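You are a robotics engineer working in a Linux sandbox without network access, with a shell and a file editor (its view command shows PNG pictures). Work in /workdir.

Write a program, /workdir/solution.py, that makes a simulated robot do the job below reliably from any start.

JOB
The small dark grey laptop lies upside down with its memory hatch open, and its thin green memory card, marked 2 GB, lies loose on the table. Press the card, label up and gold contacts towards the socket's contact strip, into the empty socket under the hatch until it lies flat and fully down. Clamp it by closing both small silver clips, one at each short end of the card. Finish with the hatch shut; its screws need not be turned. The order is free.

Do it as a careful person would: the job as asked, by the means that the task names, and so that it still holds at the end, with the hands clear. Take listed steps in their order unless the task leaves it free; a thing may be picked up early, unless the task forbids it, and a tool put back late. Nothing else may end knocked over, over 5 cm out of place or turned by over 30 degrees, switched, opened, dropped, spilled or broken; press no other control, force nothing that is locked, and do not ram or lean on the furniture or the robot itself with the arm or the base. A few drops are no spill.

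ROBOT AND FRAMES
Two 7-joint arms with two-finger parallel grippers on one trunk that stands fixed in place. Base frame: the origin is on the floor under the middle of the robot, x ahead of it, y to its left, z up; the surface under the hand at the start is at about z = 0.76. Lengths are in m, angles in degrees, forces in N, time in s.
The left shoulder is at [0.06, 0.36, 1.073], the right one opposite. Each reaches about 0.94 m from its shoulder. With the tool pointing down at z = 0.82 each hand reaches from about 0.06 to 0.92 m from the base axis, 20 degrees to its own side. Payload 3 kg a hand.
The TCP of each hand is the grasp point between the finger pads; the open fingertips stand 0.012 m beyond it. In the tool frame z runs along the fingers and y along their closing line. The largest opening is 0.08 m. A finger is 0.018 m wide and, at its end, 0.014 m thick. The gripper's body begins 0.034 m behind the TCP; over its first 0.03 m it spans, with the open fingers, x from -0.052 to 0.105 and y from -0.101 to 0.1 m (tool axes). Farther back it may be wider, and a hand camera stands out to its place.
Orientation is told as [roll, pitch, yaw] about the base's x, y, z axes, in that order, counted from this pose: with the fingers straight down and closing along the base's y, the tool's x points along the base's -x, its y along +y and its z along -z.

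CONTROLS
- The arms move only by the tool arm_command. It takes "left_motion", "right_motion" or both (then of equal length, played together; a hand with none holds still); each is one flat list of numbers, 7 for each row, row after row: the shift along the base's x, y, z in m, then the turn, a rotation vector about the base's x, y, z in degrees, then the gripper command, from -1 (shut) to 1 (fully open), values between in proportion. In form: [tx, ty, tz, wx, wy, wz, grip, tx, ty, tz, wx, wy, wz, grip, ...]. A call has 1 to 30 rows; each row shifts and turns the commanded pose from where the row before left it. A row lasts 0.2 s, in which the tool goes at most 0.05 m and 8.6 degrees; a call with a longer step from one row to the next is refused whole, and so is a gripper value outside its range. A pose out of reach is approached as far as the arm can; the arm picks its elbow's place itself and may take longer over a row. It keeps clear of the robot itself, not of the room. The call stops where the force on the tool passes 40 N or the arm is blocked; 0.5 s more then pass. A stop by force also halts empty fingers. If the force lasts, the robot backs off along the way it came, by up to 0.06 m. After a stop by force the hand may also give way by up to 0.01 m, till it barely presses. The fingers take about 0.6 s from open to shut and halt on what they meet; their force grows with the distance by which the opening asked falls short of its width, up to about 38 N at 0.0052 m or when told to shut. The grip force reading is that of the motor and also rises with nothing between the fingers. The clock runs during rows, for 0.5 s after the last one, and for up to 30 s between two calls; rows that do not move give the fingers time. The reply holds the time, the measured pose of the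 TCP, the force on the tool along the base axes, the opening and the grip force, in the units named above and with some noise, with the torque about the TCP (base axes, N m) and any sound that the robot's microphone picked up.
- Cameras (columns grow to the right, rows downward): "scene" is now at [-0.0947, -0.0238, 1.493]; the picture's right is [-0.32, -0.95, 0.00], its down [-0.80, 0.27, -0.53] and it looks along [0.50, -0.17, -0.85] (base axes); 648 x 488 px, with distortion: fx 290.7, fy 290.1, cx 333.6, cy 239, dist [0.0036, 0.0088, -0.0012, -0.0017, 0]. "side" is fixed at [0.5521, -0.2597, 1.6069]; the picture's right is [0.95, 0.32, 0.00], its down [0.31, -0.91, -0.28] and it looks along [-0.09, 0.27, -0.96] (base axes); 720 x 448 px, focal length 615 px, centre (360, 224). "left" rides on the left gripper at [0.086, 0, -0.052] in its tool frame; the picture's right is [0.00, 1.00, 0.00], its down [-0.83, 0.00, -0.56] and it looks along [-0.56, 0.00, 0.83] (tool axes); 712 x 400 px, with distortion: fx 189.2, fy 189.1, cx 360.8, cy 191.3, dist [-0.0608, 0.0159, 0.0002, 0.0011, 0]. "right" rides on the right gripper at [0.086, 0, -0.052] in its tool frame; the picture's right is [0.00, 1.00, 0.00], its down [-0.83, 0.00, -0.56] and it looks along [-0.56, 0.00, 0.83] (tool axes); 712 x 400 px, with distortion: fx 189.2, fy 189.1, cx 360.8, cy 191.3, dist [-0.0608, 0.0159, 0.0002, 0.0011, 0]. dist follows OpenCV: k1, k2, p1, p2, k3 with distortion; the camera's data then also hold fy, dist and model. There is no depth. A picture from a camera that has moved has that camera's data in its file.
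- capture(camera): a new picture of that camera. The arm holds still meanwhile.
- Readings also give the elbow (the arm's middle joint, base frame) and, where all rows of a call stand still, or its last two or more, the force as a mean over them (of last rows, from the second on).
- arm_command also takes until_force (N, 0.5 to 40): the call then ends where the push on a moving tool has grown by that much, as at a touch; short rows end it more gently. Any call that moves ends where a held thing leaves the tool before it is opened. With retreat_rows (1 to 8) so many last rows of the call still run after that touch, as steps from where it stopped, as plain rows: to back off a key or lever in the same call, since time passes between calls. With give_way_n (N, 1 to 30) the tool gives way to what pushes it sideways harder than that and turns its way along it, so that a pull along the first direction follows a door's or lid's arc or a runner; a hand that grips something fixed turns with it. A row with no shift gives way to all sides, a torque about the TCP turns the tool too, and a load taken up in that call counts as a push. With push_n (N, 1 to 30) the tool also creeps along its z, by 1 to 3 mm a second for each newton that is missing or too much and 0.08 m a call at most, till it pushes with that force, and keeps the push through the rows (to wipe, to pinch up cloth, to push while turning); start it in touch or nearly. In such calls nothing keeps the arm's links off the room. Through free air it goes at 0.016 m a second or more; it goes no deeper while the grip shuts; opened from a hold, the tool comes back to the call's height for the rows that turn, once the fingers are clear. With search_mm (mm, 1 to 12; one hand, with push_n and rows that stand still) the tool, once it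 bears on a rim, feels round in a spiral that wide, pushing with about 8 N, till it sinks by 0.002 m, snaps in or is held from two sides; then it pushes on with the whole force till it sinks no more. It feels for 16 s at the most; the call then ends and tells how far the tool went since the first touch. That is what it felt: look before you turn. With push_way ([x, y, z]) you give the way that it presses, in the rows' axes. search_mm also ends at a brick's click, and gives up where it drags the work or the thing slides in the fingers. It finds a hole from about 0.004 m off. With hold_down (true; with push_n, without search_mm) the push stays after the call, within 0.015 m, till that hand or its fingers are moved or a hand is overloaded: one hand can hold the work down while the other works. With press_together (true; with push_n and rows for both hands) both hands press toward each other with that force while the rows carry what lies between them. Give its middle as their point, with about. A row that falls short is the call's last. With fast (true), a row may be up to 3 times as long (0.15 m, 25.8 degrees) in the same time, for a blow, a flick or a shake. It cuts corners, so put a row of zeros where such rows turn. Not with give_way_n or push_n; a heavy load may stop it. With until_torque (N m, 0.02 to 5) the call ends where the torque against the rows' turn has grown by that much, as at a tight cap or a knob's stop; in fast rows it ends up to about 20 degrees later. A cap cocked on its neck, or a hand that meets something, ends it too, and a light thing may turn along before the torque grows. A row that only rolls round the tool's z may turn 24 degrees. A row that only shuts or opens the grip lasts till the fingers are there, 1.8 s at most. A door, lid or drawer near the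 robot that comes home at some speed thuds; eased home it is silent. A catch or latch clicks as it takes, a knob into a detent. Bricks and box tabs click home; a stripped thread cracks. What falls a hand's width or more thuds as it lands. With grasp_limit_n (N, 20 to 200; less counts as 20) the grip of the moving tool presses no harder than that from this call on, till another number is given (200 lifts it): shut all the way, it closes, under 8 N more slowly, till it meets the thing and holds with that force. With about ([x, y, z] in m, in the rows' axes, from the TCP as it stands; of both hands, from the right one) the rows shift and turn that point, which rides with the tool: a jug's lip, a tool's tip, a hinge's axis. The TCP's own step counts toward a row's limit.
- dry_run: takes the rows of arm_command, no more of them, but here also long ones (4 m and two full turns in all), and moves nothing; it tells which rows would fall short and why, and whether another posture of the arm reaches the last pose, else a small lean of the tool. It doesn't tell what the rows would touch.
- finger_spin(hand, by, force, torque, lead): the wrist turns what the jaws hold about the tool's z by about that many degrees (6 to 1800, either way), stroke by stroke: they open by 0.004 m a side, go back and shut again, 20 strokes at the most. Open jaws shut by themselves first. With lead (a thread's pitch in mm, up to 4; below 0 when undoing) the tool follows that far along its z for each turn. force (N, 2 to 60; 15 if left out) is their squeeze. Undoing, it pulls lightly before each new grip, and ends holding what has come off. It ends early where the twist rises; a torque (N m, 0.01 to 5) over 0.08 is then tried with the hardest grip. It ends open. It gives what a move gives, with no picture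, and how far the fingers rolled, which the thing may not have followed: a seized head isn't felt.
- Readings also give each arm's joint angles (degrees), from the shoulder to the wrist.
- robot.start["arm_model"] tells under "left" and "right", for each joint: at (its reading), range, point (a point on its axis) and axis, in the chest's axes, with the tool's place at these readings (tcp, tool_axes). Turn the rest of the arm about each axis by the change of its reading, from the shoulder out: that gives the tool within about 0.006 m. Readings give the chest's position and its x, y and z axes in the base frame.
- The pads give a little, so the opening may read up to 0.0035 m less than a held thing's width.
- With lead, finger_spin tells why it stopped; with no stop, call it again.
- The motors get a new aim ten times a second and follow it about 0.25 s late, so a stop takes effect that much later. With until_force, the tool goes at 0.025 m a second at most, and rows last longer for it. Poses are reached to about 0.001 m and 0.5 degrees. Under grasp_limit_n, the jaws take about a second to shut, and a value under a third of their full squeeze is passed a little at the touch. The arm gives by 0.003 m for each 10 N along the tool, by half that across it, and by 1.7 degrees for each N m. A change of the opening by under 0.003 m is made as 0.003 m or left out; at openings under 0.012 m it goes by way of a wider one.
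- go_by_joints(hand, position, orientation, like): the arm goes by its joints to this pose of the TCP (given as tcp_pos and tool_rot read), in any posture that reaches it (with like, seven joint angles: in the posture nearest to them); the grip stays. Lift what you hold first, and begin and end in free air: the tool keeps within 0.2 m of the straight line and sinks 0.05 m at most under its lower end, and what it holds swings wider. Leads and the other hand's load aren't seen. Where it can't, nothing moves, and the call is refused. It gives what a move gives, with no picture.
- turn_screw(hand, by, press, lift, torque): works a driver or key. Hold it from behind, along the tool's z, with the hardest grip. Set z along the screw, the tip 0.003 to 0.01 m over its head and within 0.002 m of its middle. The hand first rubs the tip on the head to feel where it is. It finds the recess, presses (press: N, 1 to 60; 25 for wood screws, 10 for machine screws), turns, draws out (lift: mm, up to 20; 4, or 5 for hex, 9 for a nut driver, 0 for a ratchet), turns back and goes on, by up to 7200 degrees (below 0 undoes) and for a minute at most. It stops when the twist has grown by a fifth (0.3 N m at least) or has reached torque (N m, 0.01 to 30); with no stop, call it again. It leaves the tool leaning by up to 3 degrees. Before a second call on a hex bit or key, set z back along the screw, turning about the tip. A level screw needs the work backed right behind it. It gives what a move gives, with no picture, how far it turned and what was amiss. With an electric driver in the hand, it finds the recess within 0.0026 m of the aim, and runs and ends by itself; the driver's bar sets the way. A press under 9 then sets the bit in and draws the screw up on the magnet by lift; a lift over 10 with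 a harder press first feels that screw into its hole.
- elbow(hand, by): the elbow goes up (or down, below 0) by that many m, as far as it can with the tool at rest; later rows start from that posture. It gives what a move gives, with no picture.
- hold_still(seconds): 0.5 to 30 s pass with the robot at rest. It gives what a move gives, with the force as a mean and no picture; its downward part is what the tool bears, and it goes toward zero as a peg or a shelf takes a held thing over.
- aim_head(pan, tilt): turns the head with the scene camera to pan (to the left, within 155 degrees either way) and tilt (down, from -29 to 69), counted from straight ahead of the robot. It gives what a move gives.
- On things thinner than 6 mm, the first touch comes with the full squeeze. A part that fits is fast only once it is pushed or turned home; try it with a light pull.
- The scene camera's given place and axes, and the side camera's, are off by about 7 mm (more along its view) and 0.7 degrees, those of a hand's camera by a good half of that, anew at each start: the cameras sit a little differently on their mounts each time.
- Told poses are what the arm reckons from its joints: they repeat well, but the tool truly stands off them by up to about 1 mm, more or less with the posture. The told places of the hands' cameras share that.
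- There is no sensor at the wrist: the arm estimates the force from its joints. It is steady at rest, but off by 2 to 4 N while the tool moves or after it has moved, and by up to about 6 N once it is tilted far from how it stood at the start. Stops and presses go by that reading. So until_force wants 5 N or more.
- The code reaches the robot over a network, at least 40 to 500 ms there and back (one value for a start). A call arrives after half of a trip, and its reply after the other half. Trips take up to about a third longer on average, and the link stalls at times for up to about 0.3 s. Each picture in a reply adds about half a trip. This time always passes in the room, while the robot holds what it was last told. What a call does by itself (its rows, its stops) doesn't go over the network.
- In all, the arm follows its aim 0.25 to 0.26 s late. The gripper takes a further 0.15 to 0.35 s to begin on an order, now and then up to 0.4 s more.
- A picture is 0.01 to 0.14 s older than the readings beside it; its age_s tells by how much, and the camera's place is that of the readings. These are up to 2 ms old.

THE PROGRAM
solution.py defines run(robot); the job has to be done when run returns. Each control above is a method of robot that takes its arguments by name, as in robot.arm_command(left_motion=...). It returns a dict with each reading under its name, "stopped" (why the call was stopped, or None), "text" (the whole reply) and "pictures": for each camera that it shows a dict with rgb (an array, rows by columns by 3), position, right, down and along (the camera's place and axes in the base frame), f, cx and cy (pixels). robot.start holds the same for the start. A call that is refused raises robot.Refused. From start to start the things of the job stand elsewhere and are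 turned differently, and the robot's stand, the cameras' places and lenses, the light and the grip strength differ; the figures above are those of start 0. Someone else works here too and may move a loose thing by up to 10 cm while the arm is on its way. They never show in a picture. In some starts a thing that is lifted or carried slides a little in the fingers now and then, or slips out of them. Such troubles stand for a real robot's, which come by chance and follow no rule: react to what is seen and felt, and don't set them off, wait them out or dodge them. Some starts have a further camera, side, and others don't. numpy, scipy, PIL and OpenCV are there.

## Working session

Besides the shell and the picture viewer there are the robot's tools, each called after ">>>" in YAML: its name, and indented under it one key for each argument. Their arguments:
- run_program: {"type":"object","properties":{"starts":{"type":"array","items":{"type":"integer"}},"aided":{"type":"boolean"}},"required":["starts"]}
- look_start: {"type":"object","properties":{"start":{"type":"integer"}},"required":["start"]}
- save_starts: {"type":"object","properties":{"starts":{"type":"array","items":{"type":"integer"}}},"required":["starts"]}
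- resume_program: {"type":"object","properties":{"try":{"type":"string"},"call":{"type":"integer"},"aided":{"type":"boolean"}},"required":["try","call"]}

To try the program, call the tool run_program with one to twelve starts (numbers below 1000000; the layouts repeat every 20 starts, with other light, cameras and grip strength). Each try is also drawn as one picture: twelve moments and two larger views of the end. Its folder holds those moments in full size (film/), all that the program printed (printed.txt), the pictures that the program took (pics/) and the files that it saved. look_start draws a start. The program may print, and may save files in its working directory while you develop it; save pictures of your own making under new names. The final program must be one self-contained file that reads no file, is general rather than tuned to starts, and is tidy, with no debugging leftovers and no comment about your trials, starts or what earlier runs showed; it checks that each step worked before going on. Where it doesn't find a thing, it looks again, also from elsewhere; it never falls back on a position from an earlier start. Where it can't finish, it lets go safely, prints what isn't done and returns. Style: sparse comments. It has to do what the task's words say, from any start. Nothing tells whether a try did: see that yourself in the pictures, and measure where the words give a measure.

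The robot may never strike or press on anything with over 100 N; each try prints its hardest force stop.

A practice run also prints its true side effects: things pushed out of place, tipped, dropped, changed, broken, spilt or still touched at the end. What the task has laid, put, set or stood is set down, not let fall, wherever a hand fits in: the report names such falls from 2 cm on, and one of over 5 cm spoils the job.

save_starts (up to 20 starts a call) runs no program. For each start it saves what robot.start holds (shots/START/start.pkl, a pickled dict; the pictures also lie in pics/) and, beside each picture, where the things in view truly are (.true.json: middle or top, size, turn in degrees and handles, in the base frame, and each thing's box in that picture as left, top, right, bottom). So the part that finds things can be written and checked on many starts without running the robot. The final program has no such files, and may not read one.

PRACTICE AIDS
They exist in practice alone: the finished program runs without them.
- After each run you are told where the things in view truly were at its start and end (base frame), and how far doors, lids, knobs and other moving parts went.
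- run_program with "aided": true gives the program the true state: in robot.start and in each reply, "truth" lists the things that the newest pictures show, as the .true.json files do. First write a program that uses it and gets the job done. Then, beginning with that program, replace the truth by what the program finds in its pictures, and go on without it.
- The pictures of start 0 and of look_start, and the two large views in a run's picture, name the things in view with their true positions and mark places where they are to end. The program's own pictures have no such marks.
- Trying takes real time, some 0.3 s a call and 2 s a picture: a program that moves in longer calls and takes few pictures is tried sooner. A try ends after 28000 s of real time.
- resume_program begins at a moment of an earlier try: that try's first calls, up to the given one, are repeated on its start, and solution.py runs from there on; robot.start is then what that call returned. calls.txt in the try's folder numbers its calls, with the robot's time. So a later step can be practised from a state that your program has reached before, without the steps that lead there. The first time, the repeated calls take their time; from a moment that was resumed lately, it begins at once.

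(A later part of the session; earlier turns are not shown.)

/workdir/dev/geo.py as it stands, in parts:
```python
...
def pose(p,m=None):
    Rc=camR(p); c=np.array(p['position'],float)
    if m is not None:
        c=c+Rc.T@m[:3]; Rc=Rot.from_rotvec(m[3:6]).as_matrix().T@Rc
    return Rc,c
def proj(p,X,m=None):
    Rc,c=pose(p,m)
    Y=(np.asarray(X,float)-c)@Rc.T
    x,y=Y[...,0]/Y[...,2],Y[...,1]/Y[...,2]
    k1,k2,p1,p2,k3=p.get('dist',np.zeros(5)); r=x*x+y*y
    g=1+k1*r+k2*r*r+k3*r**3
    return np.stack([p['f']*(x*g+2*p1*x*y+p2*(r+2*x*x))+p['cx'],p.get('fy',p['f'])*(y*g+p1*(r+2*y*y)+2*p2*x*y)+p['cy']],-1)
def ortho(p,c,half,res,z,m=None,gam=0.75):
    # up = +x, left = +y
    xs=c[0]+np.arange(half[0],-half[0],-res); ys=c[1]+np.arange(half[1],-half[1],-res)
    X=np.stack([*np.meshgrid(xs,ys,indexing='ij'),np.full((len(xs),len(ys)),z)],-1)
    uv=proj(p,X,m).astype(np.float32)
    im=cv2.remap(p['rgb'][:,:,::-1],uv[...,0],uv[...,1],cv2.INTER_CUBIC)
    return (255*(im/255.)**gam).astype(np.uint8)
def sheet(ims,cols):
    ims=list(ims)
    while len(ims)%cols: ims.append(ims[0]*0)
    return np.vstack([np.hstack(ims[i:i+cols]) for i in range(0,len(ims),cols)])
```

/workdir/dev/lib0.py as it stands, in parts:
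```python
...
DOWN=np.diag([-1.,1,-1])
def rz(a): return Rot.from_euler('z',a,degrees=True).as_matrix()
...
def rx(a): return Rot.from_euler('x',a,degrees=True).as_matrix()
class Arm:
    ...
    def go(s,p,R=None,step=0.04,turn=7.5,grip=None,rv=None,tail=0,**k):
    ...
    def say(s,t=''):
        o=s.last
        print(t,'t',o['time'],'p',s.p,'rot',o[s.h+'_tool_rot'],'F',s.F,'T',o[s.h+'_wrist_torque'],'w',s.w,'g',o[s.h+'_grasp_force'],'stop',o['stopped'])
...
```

View /workdir/dev/a.png

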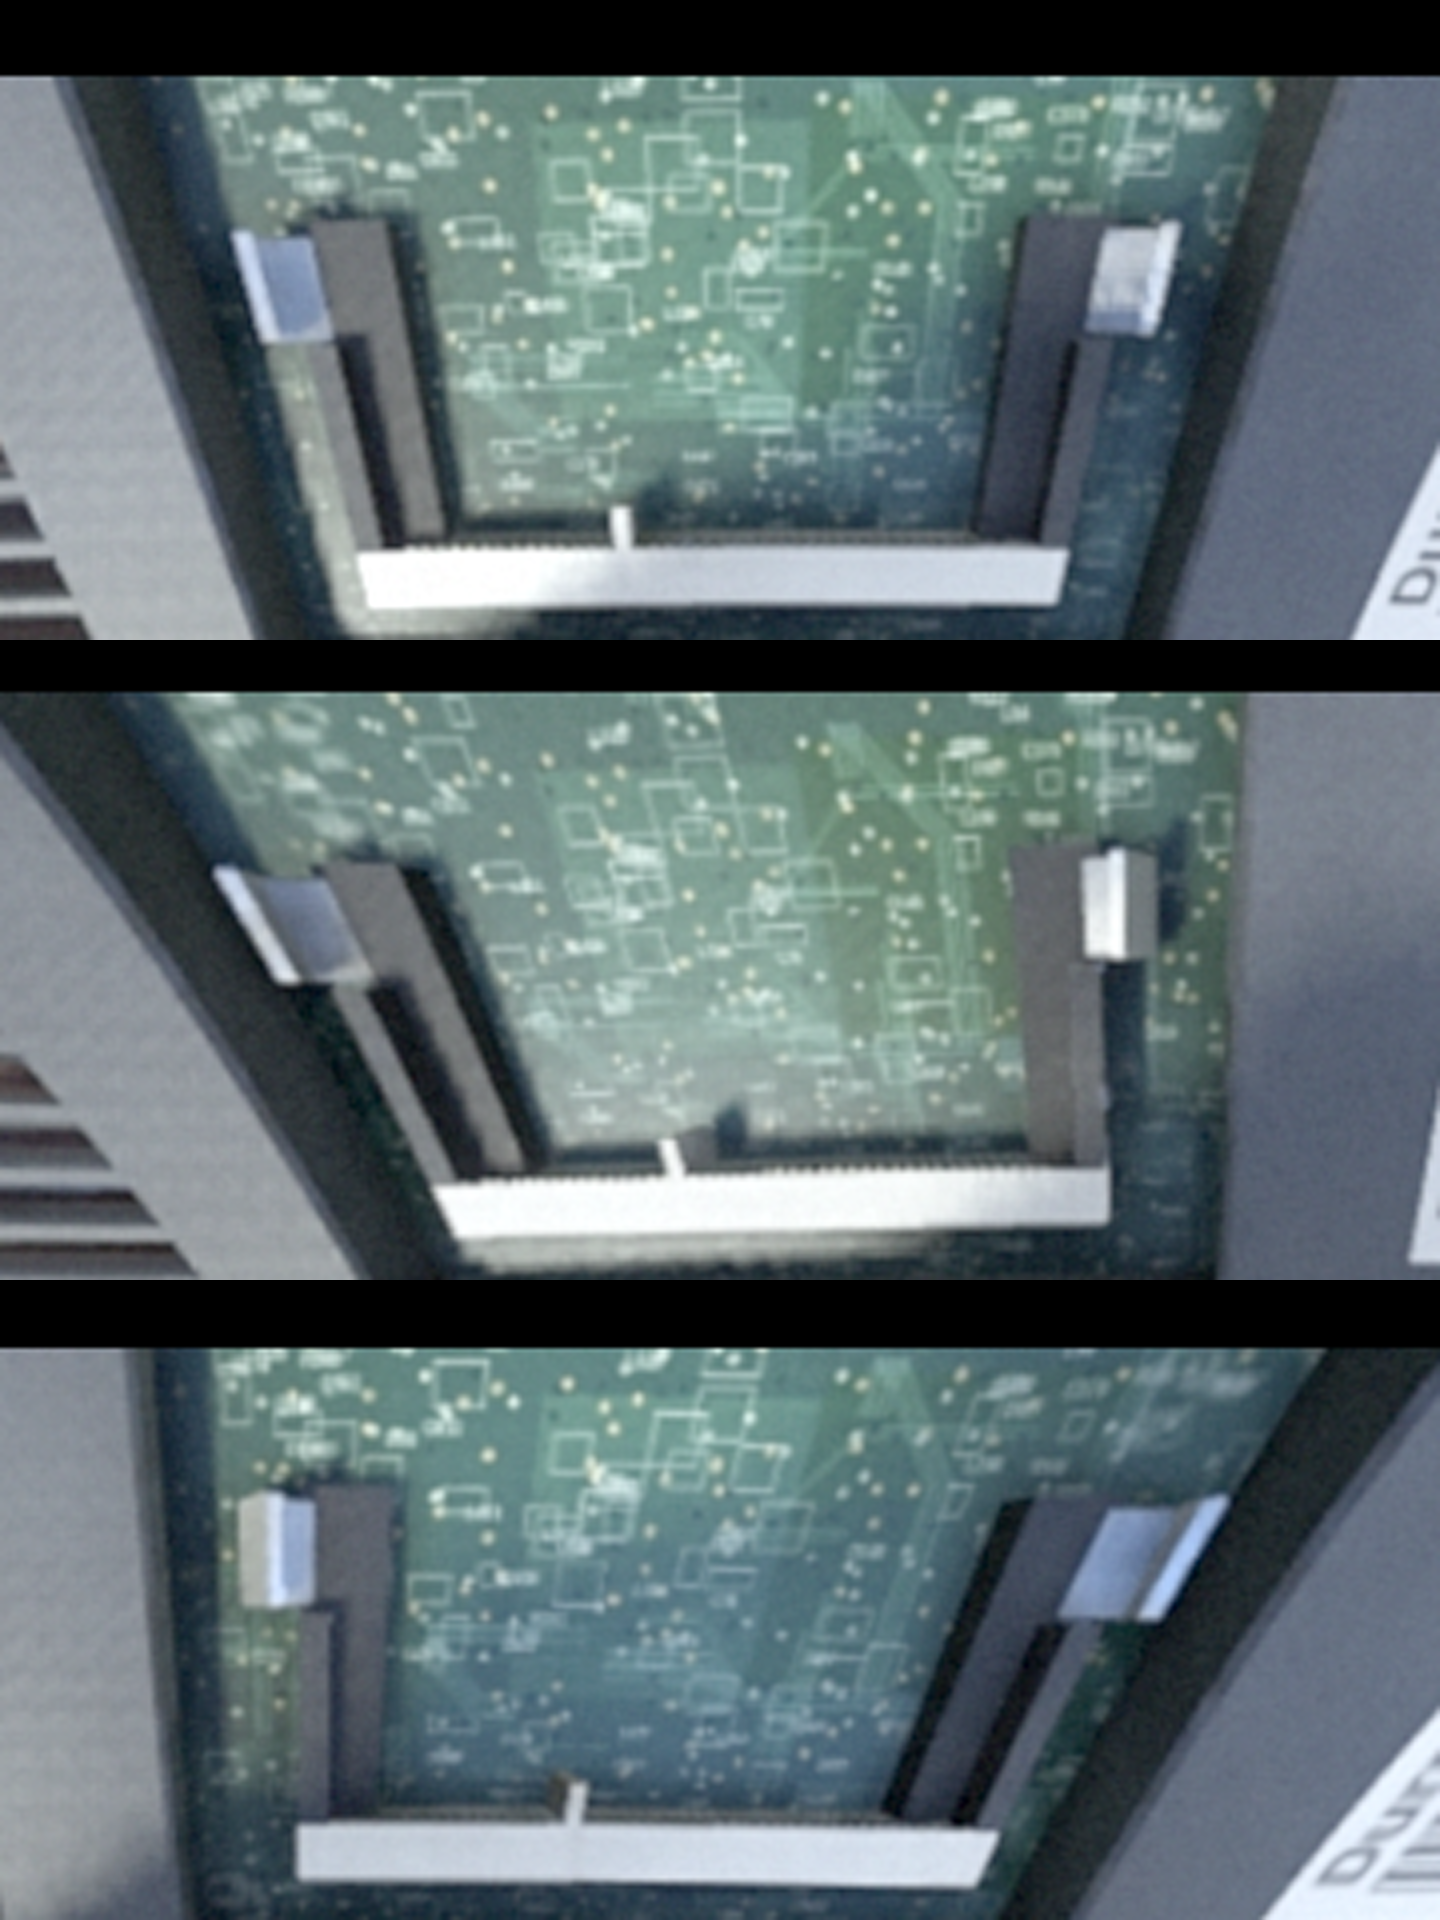

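View /workdir/dev/b.png

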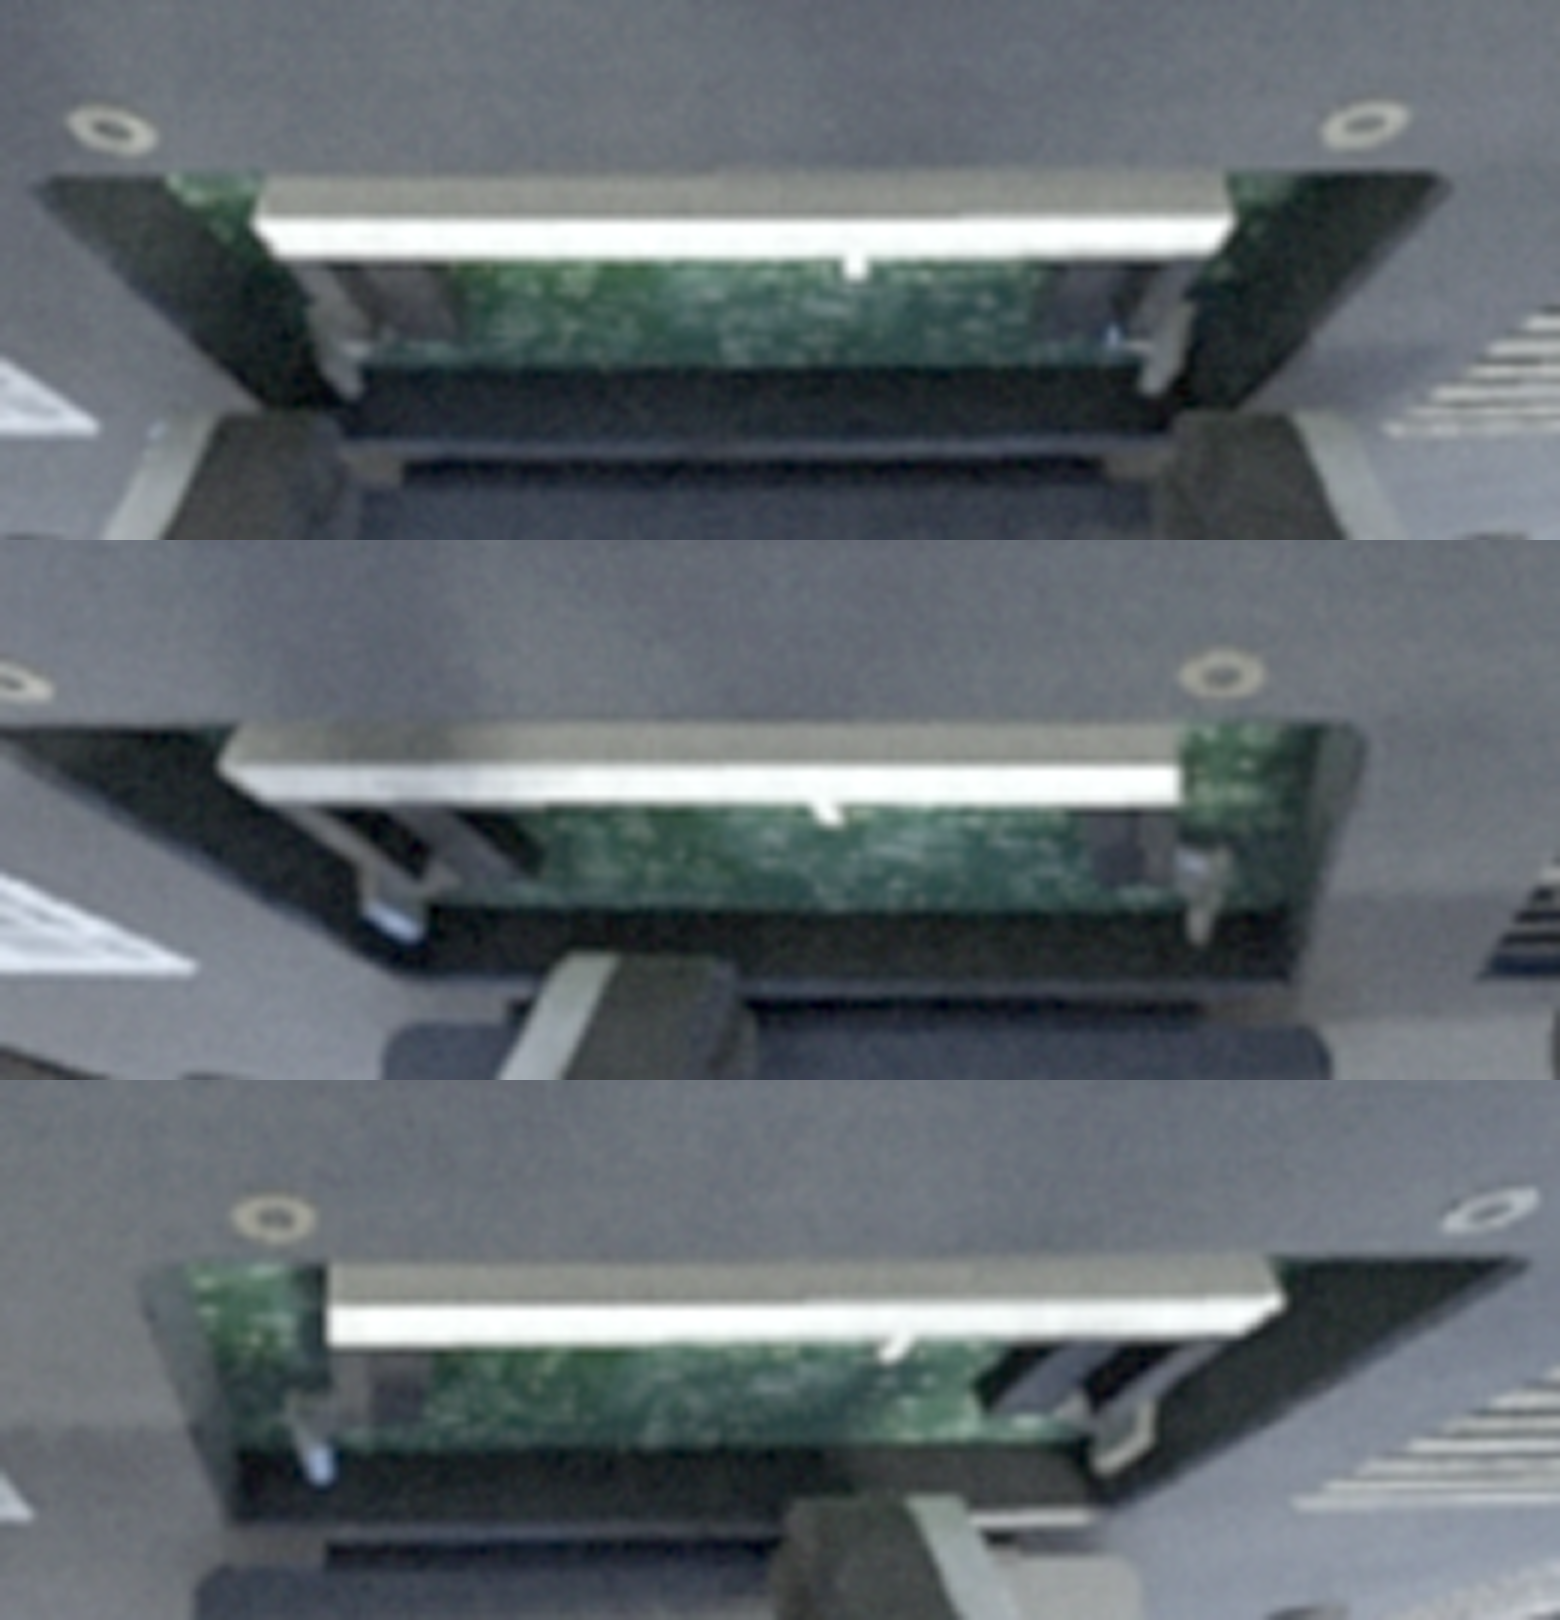

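View /workdir/dev/c.png

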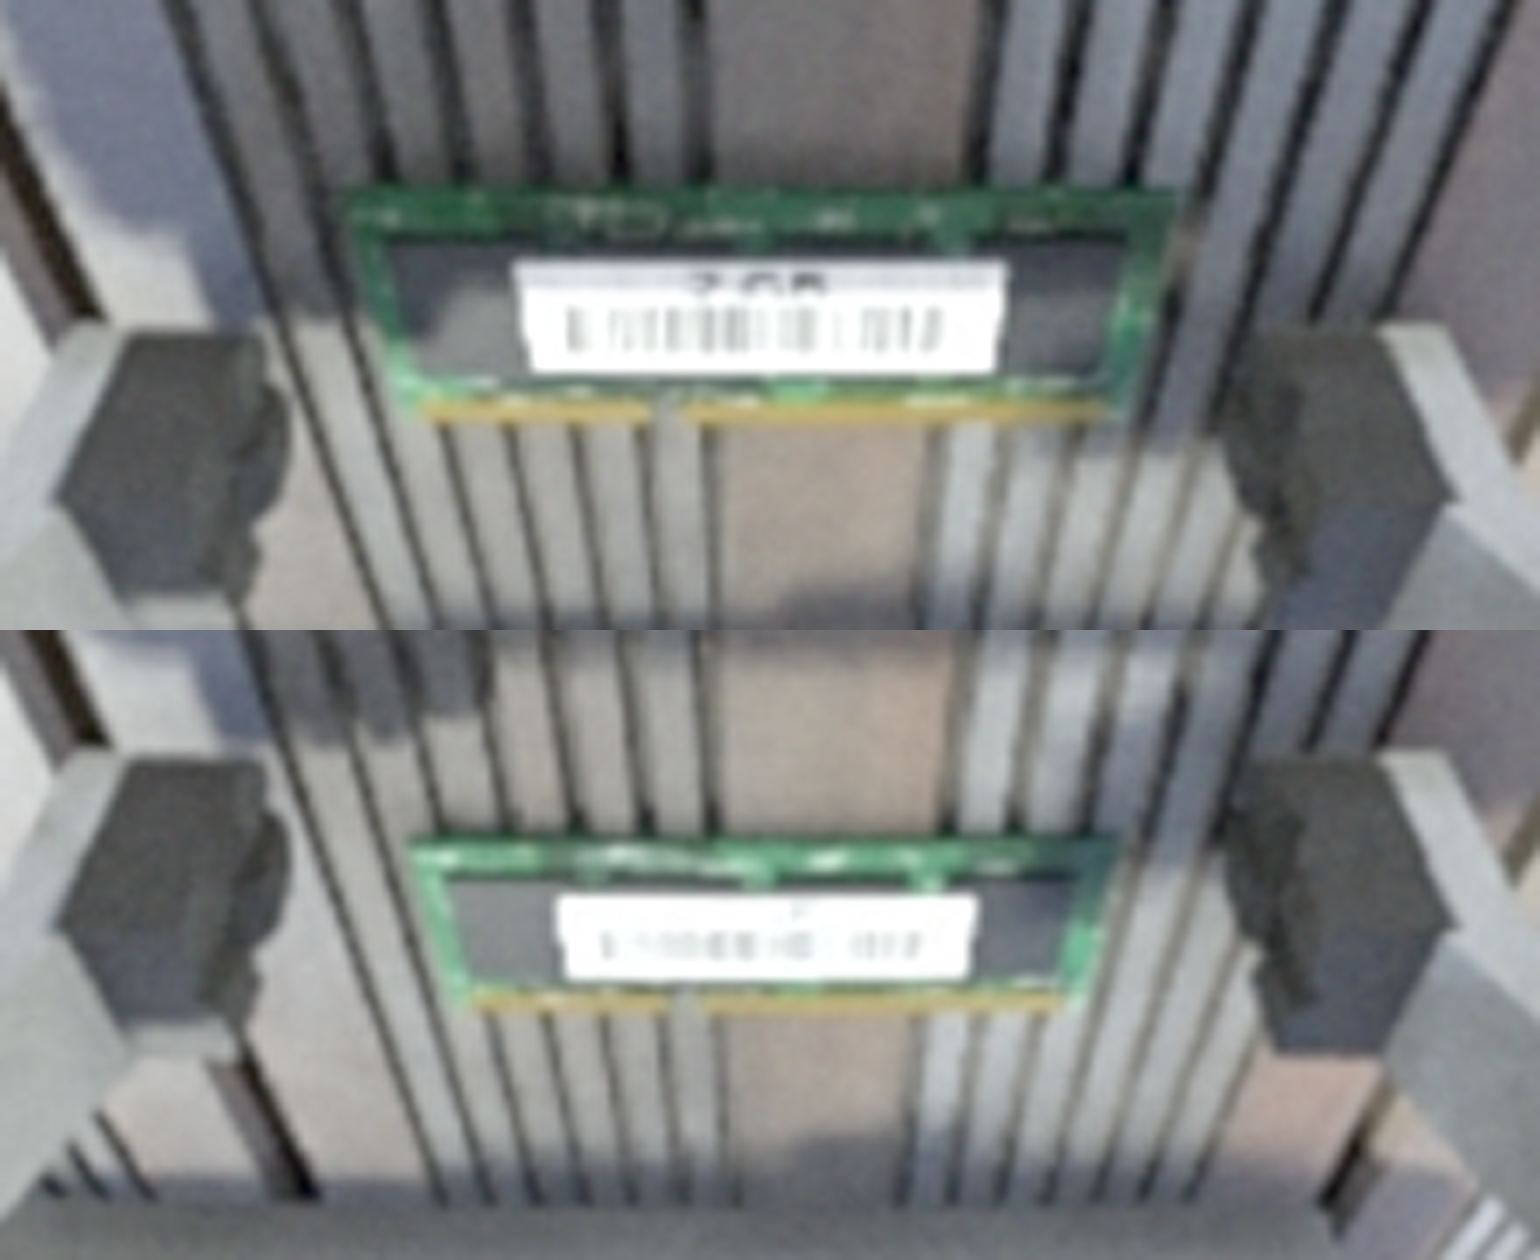

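```bash
cd /workdir; cat > dev/ba.py <<'E'
import sys; sys.path.insert(0,'dev')
from geo import *
from scipy.optimize import least_squares
def rays(p,uv,m=None):
    K=np.array([[p['f'],0,p['cx']],[0,p.get('fy',p['f']),p['cy']],[0,0,1]])
    xy=cv2.undistortPointsIter(np.asarray(uv,float).reshape(-1,1,2),K,np.array(p['dist'],float),None,None,(3,30,1e-9)).reshape(-1,2)
    d=np.c_[xy,np.ones(len(xy))]; d/=np.linalg.norm(d,axis=1)[:,None]
    return d
def tri(pics,obs,m):
    A=np.zeros((3,3)); b=np.zeros(3)
    for i,uv in obs:
        Rc,c=pose(pics[i],m); d=Rc.T@rays(pics[i],uv)[0]
        M=np.eye(3)-np.outer(d,d); A+=M; b+=M@c
    X=np.linalg.solve(A,b)
    return X,[np.round(proj(pics[i],X,m)-uv,1).tolist() for i,uv in obs]
if __name__=='__main__':
    log=pickle.load(open('runs/003_start7/log.pkl','rb'))
    pics=[o['pictures']['right'] for n,o in log]
    sift=cv2.SIFT_create(contrastThreshold=0.01)
    F=[]
    c=[0.45,0.05]; half=[0.17,0.17]; res=0.0005; z=0.78
    for p in pics:
        im=ortho(p,c,half,res,z); g=cv2.cvtColor(im,cv2.COLOR_BGR2GRAY)
        k,d=sift.detectAndCompute(g,None)
        xy=np.array([q.pt for q in k]); X=np.c_[c[0]+half[0]-xy[:,1]*res,c[1]+half[1]-xy[:,0]*res,np.full(len(xy),z)]
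        uv=proj(p,X); ok=(uv[:,1]>5)&(uv[:,1]<245)&(uv[:,0]>40)&(uv[:,0]<670)&(np.array([q.size for q in k])<12)
        F.append((X[ok],uv[ok],d[ok]))
    bf=cv2.BFMatcher(); M=[]
    for i in range(len(pics)):
        for j in range(i):
            if np.linalg.norm(pics[i]['position']-pics[j]['position'])<0.03: continue
            mm=[a for a,b in bf.knnMatch(F[i][2],F[j][2],k=2) if a.distance<0.7*b.distance and np.linalg.norm(F[i][0][a.queryIdx]-F[j][0][a.trainIdx])<0.02]
            if len(mm)>4: M.append((i,j,rays(pics[i],F[i][1][[a.queryIdx for a in mm]]),rays(pics[j],F[j][1][[a.trainIdx for a in mm]])))
    print(len(M),sum(len(x[2]) for x in M))
    def f(m):
        P=[pose(p,m) for p in pics]; r=[]
        for i,j,a,b in M:
            a=a@P[i][0]; b=b@P[j][0]; t=P[j][1]-P[i][1]
            n=np.cross(a,b); e=n@t/np.sqrt(np.sum(np.cross(t,a)**2,1)+np.sum(np.cross(t,b)**2,1))
            r.append(e*189)
        return np.concatenate(r)
    m=np.zeros(6)
    for s in (2,0.5): m=least_squares(f,m,loss='cauchy',f_scale=s,x_scale=[1e-3]*3+[1e-2]*3).x
    print(m[:3]*1e3,np.degrees(m[3:]),np.median(abs(f(m))),np.median(abs(f(m*0))))
    np.save('dev/m7.npy',m)
E
python3 dev/ba.py
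cat > dev/t1.py <<'E'
import sys; sys.path.insert(0,'dev')
from ba import *
np.set_printoptions(precision=2,suppress=True)
log=pickle.load(open('runs/003_start7/log.pkl','rb'))
pics=[o['pictures']['right'] for n,o in log]; m=np.load('dev/m7.npy')
def A(x,y):
    k=int(y//640); i=29+k; u,v=proj(pics[i],[0.482,0.05,0.779]).astype(int)
    return i,np.array([u-180+(x+.5)/4-.5,v-80+(y-640*k+.5)/4-.5])
P={'strip near R':[(359,549),(434,1186),(297,1824)],'strip far R':[(370,608),(456,1240),(297,1880)],
'strip near L':[(1068,547),(1109,1164),(998,1831)],'strip far L':[(1059,603),(1109,1223),(978,1886)],
'key':[(620,507),(667,1140),(577,1783)],
'ledgeR in':[(388,219),(396,864),(391,1487)],'ledgeR out':[(313,221),(326,866),(316,1487)],
'ledgeL in':[(1031,217),(1011,846),(1033,1501)],
'railR in':[(333,346),(358,989),(332,1614)],'railR out':[(305,346),(330,989),(302,1614)],
'railL in':[(1081,341),(1072,962),(1064,1626)],
'clipR tip near':[(240,232),(223,869),(274,1492)],'clipR tip far':[(264,340),(290,982),(276,1606)],
'clipL tip near':[(1172,222),(1116,848),(1220,1498)],'clipL tip far':[(1150,333),(1116,958),(1151,1619)],
'clipR base near':[(312,237),(326,878),(314,1502)],'clipR base far':[(332,339),(367,979),(314,1604)],
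'clipL base near':[(1103,231),(1083,859),(1112,1509)],'clipL base far':[(1087,332),(1087,957),(1060,1619)],
'floor dot':[(489,185),(506,831),(488,1454)],'floor dot2':[(893,240),(888,844),(904,1550)],
}
for n,v in P.items():
    X,e=tri(pics,[A(*q) for q in v],m); print(n,(X-[0.47,0.05,0.76])*1e3,e)
E
python3 dev/t1.py
```

```text
/workdir/dev/geo.py:22: RuntimeWarning: overflow encountered in cast
  uv=proj(p,X,m).astype(np.float32)
Traceback (most recent call last):
  File "/workdir/dev/ba.py", line 32, in <module>
    mm=[a for a,b in bf.knnMatch(F[i][2],F[j][2],k=2) if a.distance<0.7*b.distance and np.linalg.norm(F[i][0][a.queryIdx]-F[j][0][a.trainIdx])<0.02]
              ^^^
ValueError: not enough values to unpack (expected 2, got 0)
Traceback (most recent call last):
  File "/workdir/dev/t1.py", line 5, in <module>
    pics=[o['pictures']['right'] for n,o in log]; m=np.load('dev/m7.npy')
                                                    ~~~~~~~^^^^^^^^^^^^^^
FileNotFoundError: [Errno 2] No such file or directory: 'dev/m7.npy'
```

```bash
cd /workdir; sed -i 's/<0.03: continue/<0.03 or min(len(F[i][2]),len(F[j][2]))<5: continue/' dev/ba.py; python3 dev/ba.py 2>&1 | tail -3;  python3 dev/t1.py
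```

```text
  uv=proj(p,X,m).astype(np.float32)
282 5327
[ 1.97595396 -2.35164898 -8.77523427] [-0.30250278  0.0550202   0.21607655] 0.31600906994092853 1.711024338999299
strip near R [ 25.31 -36.82  24.74] [[-0.1, 0.7], [0.1, -0.0], [0.1, -0.7]]
strip far R [ 31.22 -36.86  25.38] [[0.1, 0.2], [-0.0, 0.0], [-0.0, -0.2]]
strip near L [25.07 38.19 25.08] [[0.3, -0.2], [-0.1, 0.9], [-0.0, -0.7]]
strip far L [30.82 38.08 26.13] [[0.1, 0.1], [-0.1, 0.3], [0.0, -0.4]]
key [21.31 -8.5  25.02] [[0.2, 0.1], [-0.1, 0.1], [-0.1, -0.1]]
ledgeR in [ -3.07 -28.4   20.78] [[-0.2, 0.2], [0.2, 0.1], [0.1, -0.4]]
ledgeR out [ -3.04 -35.15  20.81] [[0.3, 0.5], [-0.2, -0.2], [-0.1, -0.3]]
ledgeL in [-2.88 29.86 21.12] [[0.3, 0.0], [-0.1, 0.7], [0.2, -0.7]]
railR in [  6.69 -33.73  25.69] [[0.5, 0.3], [-0.3, 0.1], [-0.2, -0.4]]
railR out [  6.64 -36.42  25.68] [[0.4, 0.5], [-0.2, 0.0], [-0.1, -0.5]]
railL in [ 6.54 35.27 24.57] [[0.2, -0.3], [-0.0, 0.9], [0.2, -0.7]]
clipR tip near [ -2.   -38.81  26.96] [[0.6, -0.2], [-0.4, 0.2], [-0.3, -0.0]]
clipR tip far [  6.04 -38.9   27.08] [[1.7, 0.4], [-1.3, 0.0], [-0.6, -0.4]]
clipL tip near [-2.04 39.67 27.94] [[0.5, -0.1], [-0.2, 0.3], [-0.2, -0.3]]
clipL tip far [ 6.   39.61 28.33] [[-0.5, 0.4], [0.2, 0.1], [0.6, -0.6]]
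clipR base near [ -1.96 -35.34  21.26] [[0.3, 0.0], [-0.0, 0.4], [-0.1, -0.4]]
clipR base far [  5.97 -35.26  22.39] [[0.1, -0.1], [0.0, 0.3], [-0.1, -0.2]]
clipL base near [-1.94 36.43 22.04] [[0.7, -0.2], [-0.3, -0.0], [-0.6, 0.2]]
clipL base far [ 5.98 36.56 22.3 ] [[0.1, 0.3], [-0.1, 0.4], [0.2, -0.7]]
floor dot [ -5.83 -19.43  17.14] [[0.5, 0.0], [-0.3, -0.0], [-0.2, 0.0]]
floor dot2 [-1.05 18.31 22.57] [[3.0, -0.3], [-0.7, 7.6], [1.4, -7.3]]
```

```bash
cd /workdir; cat > dev/e3.py <<'E'
CAM=np.array([0.087,0,-0.0515])
def run(robot):
    a=Arm(robot,'right'); l=Arm(robot,'left')
    log=[]
    def snap(n,c='left'):
        o=robot.capture(camera=c); a.say(n); log.append((n,o))
    l.go([0.45,0.4,1.1])
    a.go([0.45,-0.05,1.0])
    # left camera looks along -y
    R=rx(-56)@rz(-90)@DOWN
    l.go([0.45,0.35,1.05],R); l.say('L')
    l.go([0.45,0.13,0.95],R); l.say('L')
    snap('side0')
    a.go([0.45,-0.0,1.0],rv=[0,0,90],grip=-1); snap('90 shut'); snap('own','right')
    a.go([0.45,-0.05,1.0],rv=[0,0,90],grip=0.7); snap('180')
    a.go([0.45,0.0,1.0],rv=[0,0,90],grip=0.7); snap('270'); snap('own','right')
    a.go([0.45,0.07,1.04],grip=0.7); snap('270')
    a.go([0.45,0.07,1.04],grip=-1,tail=5); snap('270')
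    pickle.dump(log,open('log.pkl','wb'))
E
cat dev/lib0.py dev/e3.py > solution.py
```

```text
(no output)
```

>>> run_program:
  starts: [7]
  aided: true

```text
start 7: the program ran to its end; ended at 27 s after 17 calls; force stops 0; side effects: none; picture: runs/004_start7/film.png
truly, at the start (base frame, m): small laptop middle [0.47, 0.05, 0.773], turned 90.0 degrees; right memory clip middle [0.472, 0.09, 0.782], turned to 65.0 degrees (shut 0.0, open 65.0); memory hatch middle [0.425, 0.05, 0.825], turned to 118.2 degrees (shut 0.0, open 120.0); pliers middle [0.697, -0.067, 0.768], turned 100.0 degrees; drinking glass middle [0.58, 0.51, 0.815], turned 90.0 degrees; kitchen scale middle [0.37, 0.33, 0.769], turned -90.0 degrees; spray bottle middle [0.88, -0.15, 0.895], turned 120.0 degrees; water beaker middle [0.71, 0.52, 0.825], turned 90.0 degrees; memory module middle [0.31, 0.1, 0.762], turned 90.0 degrees; microfibre cloth middle [0.799, 0.251, 0.763], its own corners [[0.976, 0.094, 0.763], [0.955, 0.417, 0.764], [0.632, 0.402, 0.763], [0.653, 0.08, 0.765]], 100% lying open; kitchen scale tare button middle [0.284, 0.275, 0.779], slid to -0.0 (shut 0.0, open 0.002)
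truly, at the end (base frame, m): small laptop middle [0.47, 0.05, 0.773], turned 90.0 degrees; left memory clip middle [0.472, 0.011, 0.782], turned to 65.0 degrees (shut 0.0, open 65.0); right memory clip middle [0.472, 0.09, 0.782], turned to 65.0 degrees (shut 0.0, open 65.0); memory hatch middle [0.425, 0.05, 0.825], turned to 118.2 degrees (shut 0.0, open 120.0); memory module middle [0.31, 0.1, 0.762], turned 90.0 degrees; kitchen scale tare button middle [0.284, 0.275, 0.779], slid to -0.0 (shut 0.0, open 0.002); kitchen scale middle [0.37, 0.33, 0.769], turned -90.0 degrees; pliers middle [0.697, -0.067, 0.768], turned 100.0 degrees; microfibre cloth middle [0.799, 0.251, 0.763], its own corners [[0.976, 0.094, 0.763], [0.955, 0.417, 0.764], [0.632, 0.402, 0.763], [0.653, 0.08, 0.765]], 100% lying open; drinking glass middle [0.58, 0.51, 0.815], turned 90.0 degrees
truly, parts that move: right memory clip turns from 0 (shut) to 65 (open) degrees: 65 at the start, 65 to 65 on the way, 65 at the end; memory hatch turns from 0 (shut) to 120 (open) degrees: 118.2 at the start, 118.2 to 118.2 on the way, 118.2 at the end; kitchen scale tare button slides from 0 (shut) to 2 (open) mm: -0 at the start, -0 to -0 on the way, -0 at the end; left memory clip turns from 0 (shut) to 65 (open) degrees: 65 at the start, 65 to 65 on the way, 65 at the end
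L t 7.8 p [0.4484 0.3509 1.0495] rot [0.1, -56.0, -89.9] F [ 2.6 -1.6  1.8] T [0.1, 0.33, -0.23] w 0.08 g 0.0 stop None
L t 9.8 p [0.4499 0.1304 0.9498] rot [-0.2, -56.1, -89.9] F [1.6 0.4 0.5] T [-0.12, 0.35, 0.04] w 0.08 g 0.1 stop None
side0 t 3.6 p [ 0.4496 -0.0502  0.9995] rot [-0.1, -0.1, 0.0] F [-1.1 -2.1 -1. ] T [0.17, 0.06, -0.03] w 0.08 g 0.1 stop None
90 shut t 13.1 p [0.4497 0.     0.9999] rot [-0.2, 0.0, 90.2] F [ 0.2 -2.5 -0.4] T [0.27, 0.16, -0.12] w 0.0 g 18.3 stop None
own t 13.1 p [0.4497 0.     0.9999] rot [-0.2, 0.0, 90.2] F [ 0.2 -2.5 -0.4] T [0.27, 0.16, -0.12] w 0.0 g 18.3 stop None
180 t 16.6 p [ 0.4496 -0.0505  1.    ] rot [-0.2, -0.1, -179.8] F [-0.1  2.5 -1. ] T [-0.35, 0.17, 0.14] w 0.0679 g 0.0 stop None
270 t 22.4 p [ 4.4930e-01 -1.0000e-04  1.0001e+00] rot [-0.2, 0.0, -89.9] F [-1.7 -0.2  0.6] T [0.07, 0.04, -0.05] w 0.0679 g 0.0 stop None
own t 22.4 p [ 4.4930e-01 -1.0000e-04  1.0001e+00] rot [-0.2, 0.0, -89.9] F [-1.7 -0.2  0.6] T [0.07, 0.04, -0.05] w 0.0679 g 0.0 stop None
270 t 24.1 p [0.4503 0.0699 1.0398] rot [-0.3, -0.1, -90.2] F [-1.6 -2.2  0.7] T [0.2, -0.03, -0.11] w 0.0679 g 0.0 stop None
270 t 26.9 p [0.4503 0.0704 1.0401] rot [-0.2, 0.0, -90.1] F [-0.2 -1.2  0.5] T [0.14, 0.09, -0.13] w 0.0 g 17.5 stop None
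```

```bash
cd /workdir; cat > dev/v3.py <<'E'
import sys; sys.path.insert(0,'dev')
from geo import *
log=pickle.load(open(sys.argv[1]+'/log.pkl','rb'))
ims=[]
for i,(n,o) in enumerate(log):
    p=list(o['pictures'].values())[0]
    im=cv2.resize(p['rgb'][:,:,::-1],(926,520),interpolation=cv2.INTER_CUBIC)
    cv2.putText(im,f'{i} {n}',(5,18),0,0.55,(0,255,255),1); ims.append(im)
cv2.imwrite('dev/a.png',sheet(ims,2))
E
python3 dev/v3.py runs/004_start7
```

```text
(no output)
```

View /workdir/dev/a.png

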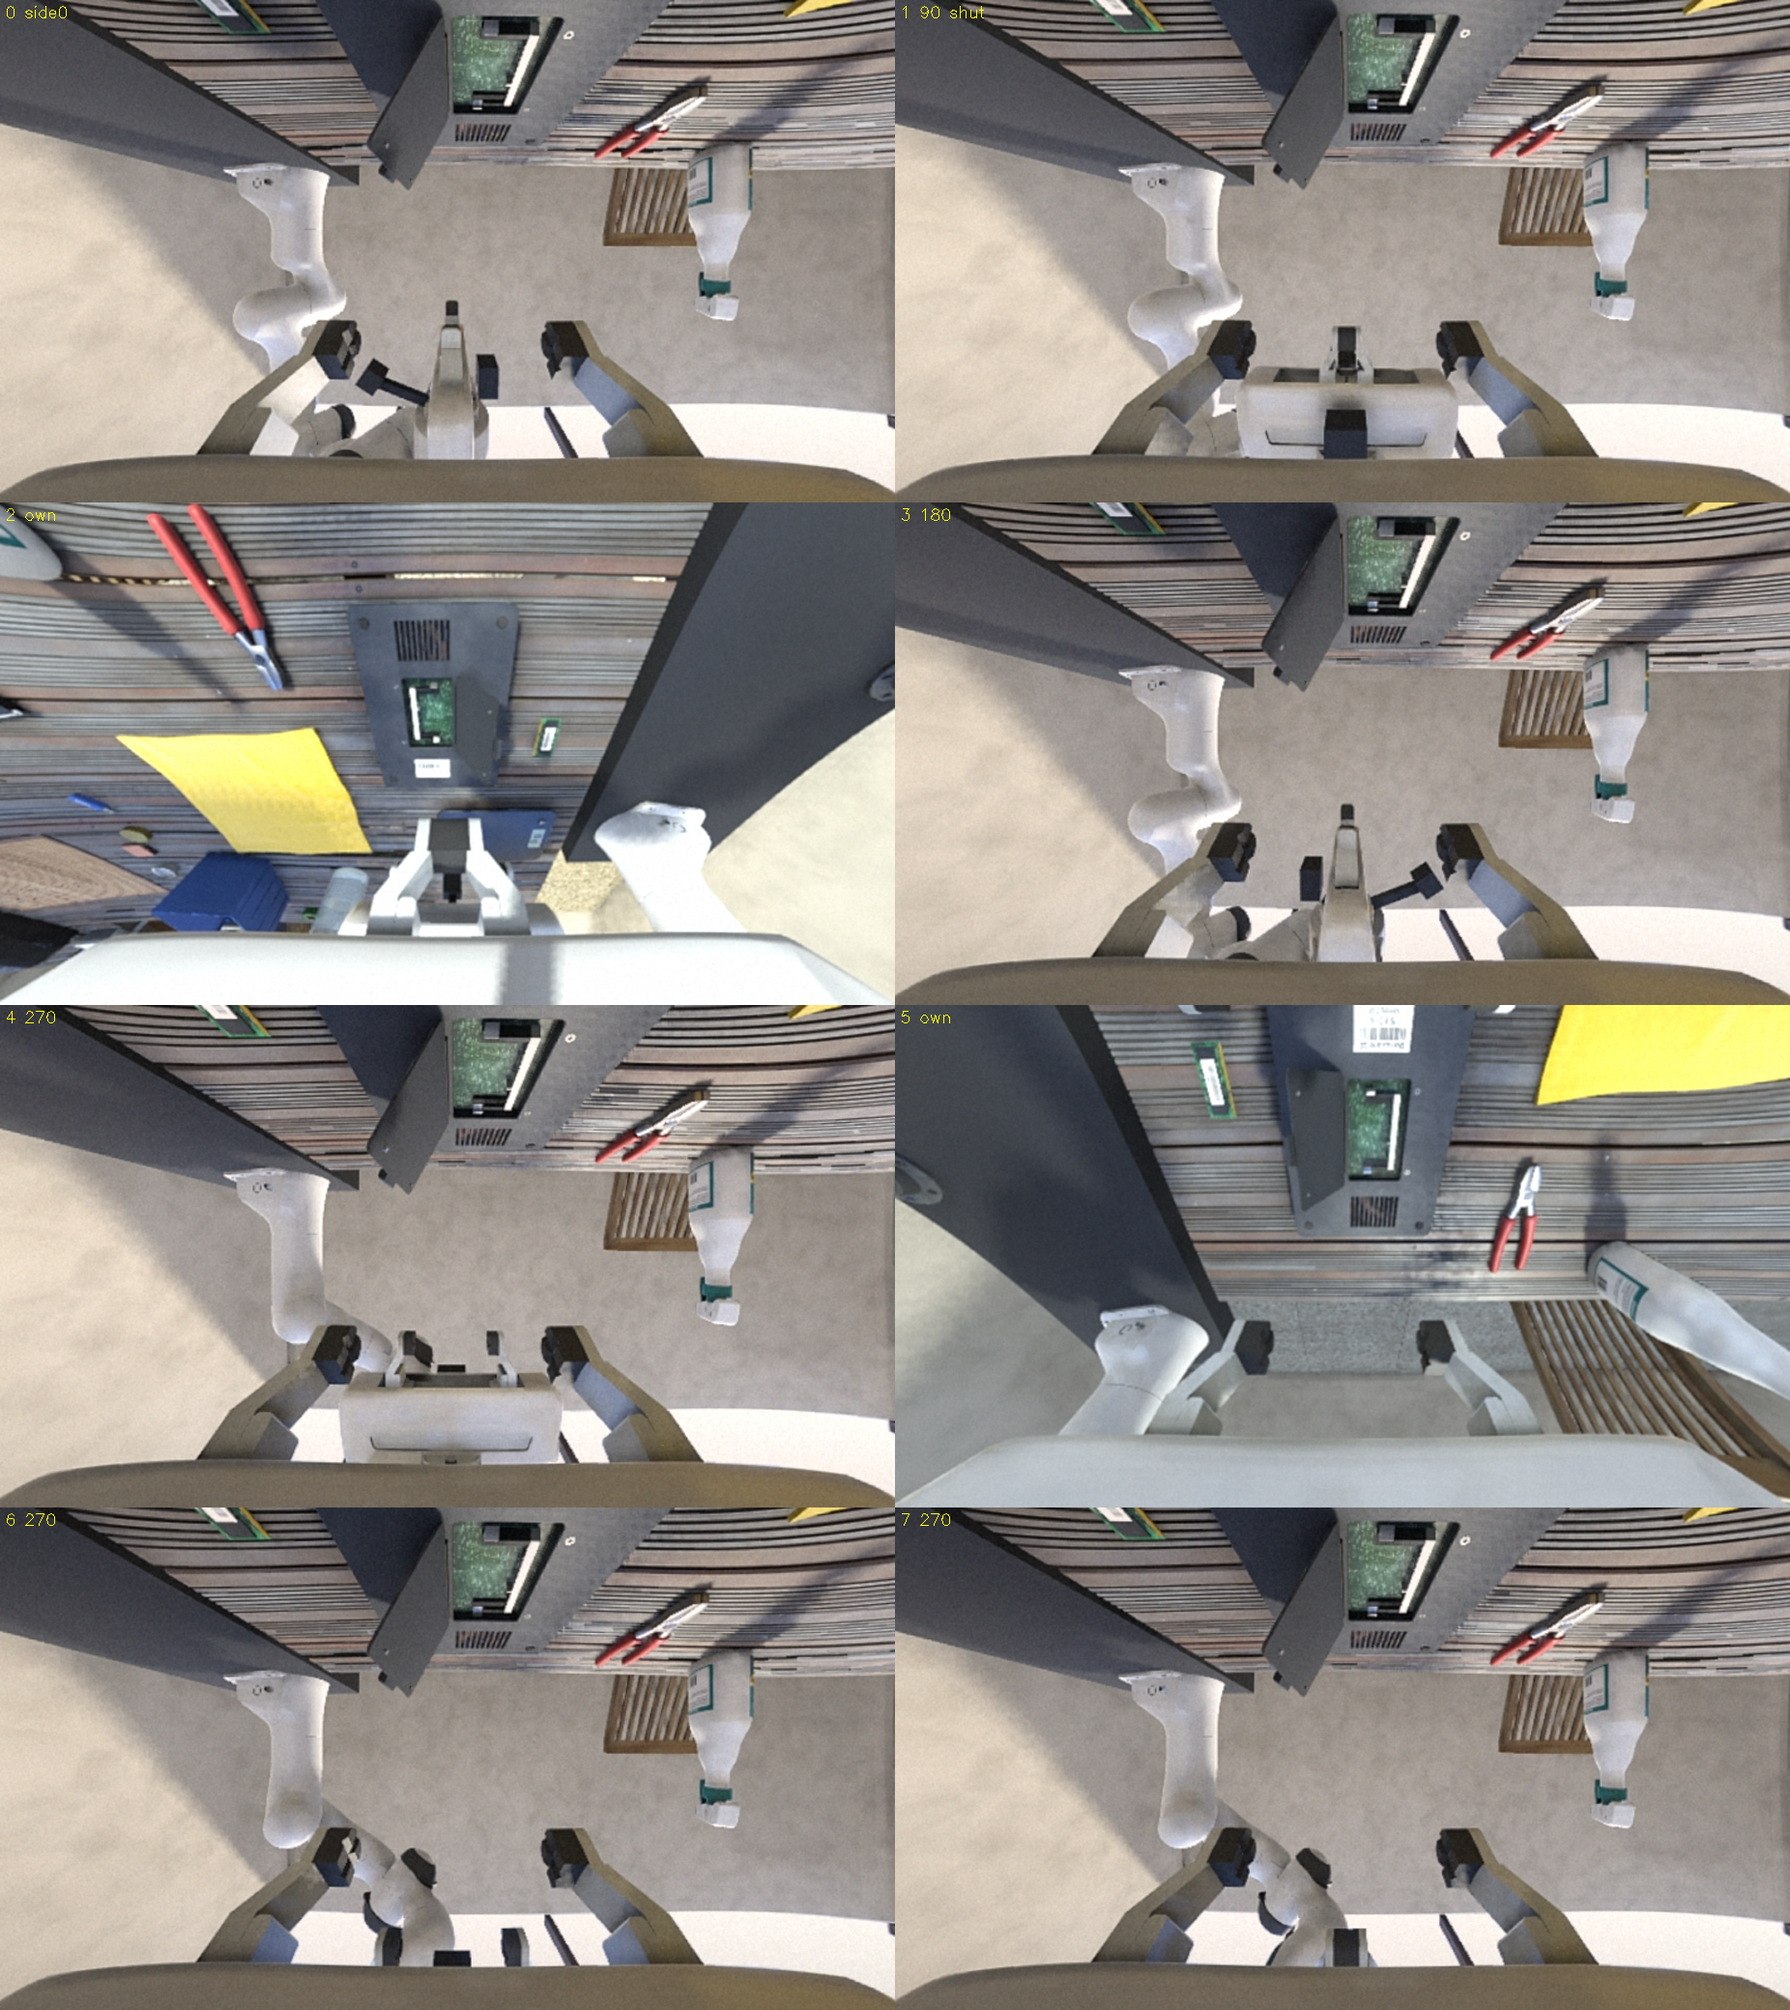

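```bash
cd /workdir; cat > dev/v4.py <<'E'
import sys; sys.path.insert(0,'dev')
from geo import *
log=pickle.load(open('runs/004_start7/log.pkl','rb'))
ims=[]
def side(i,y,c,half=(0.12,0.09),res=0.00027):
    o=log[i][1]; p=o['pictures']['left']
    xs=c[0]+np.arange(-half[0],half[0],res); zs=c[1]+np.arange(half[1],-half[1],-res)
    X,Z=np.meshgrid(xs,zs); uv=proj(p,np.stack([X,X*0+y,Z],-1)).astype(np.float32)
    im=cv2.remap(p['rgb'][:,:,::-1],uv[...,0],uv[...,1],cv2.INTER_CUBIC)
    for k in range(-12,13,2):
        u=int((k*0.01+half[0])/res); cv2.line(im,(u,0),(u,2000),(0,160,255),1); cv2.putText(im,str(k*10),(u,12),0,0.4,(0,0,255))
        v=int((-k*0.01+half[1])/res); cv2.line(im,(0,v),(2000,v),(0,160,255),1); cv2.putText(im,str(k*10),(2,v),0,0.4,(0,0,255))
    return im
ims=[side(0,-0.05,[0.45,1.04]),side(3,-0.05,[0.45,1.04]),side(1,0.01,[0.45,1.04]),side(0,0.0,[0.45,0.83])]
cv2.imwrite('dev/a.png',sheet(ims,2))
E
python3 dev/v4.py
```

```text
(no output)
```

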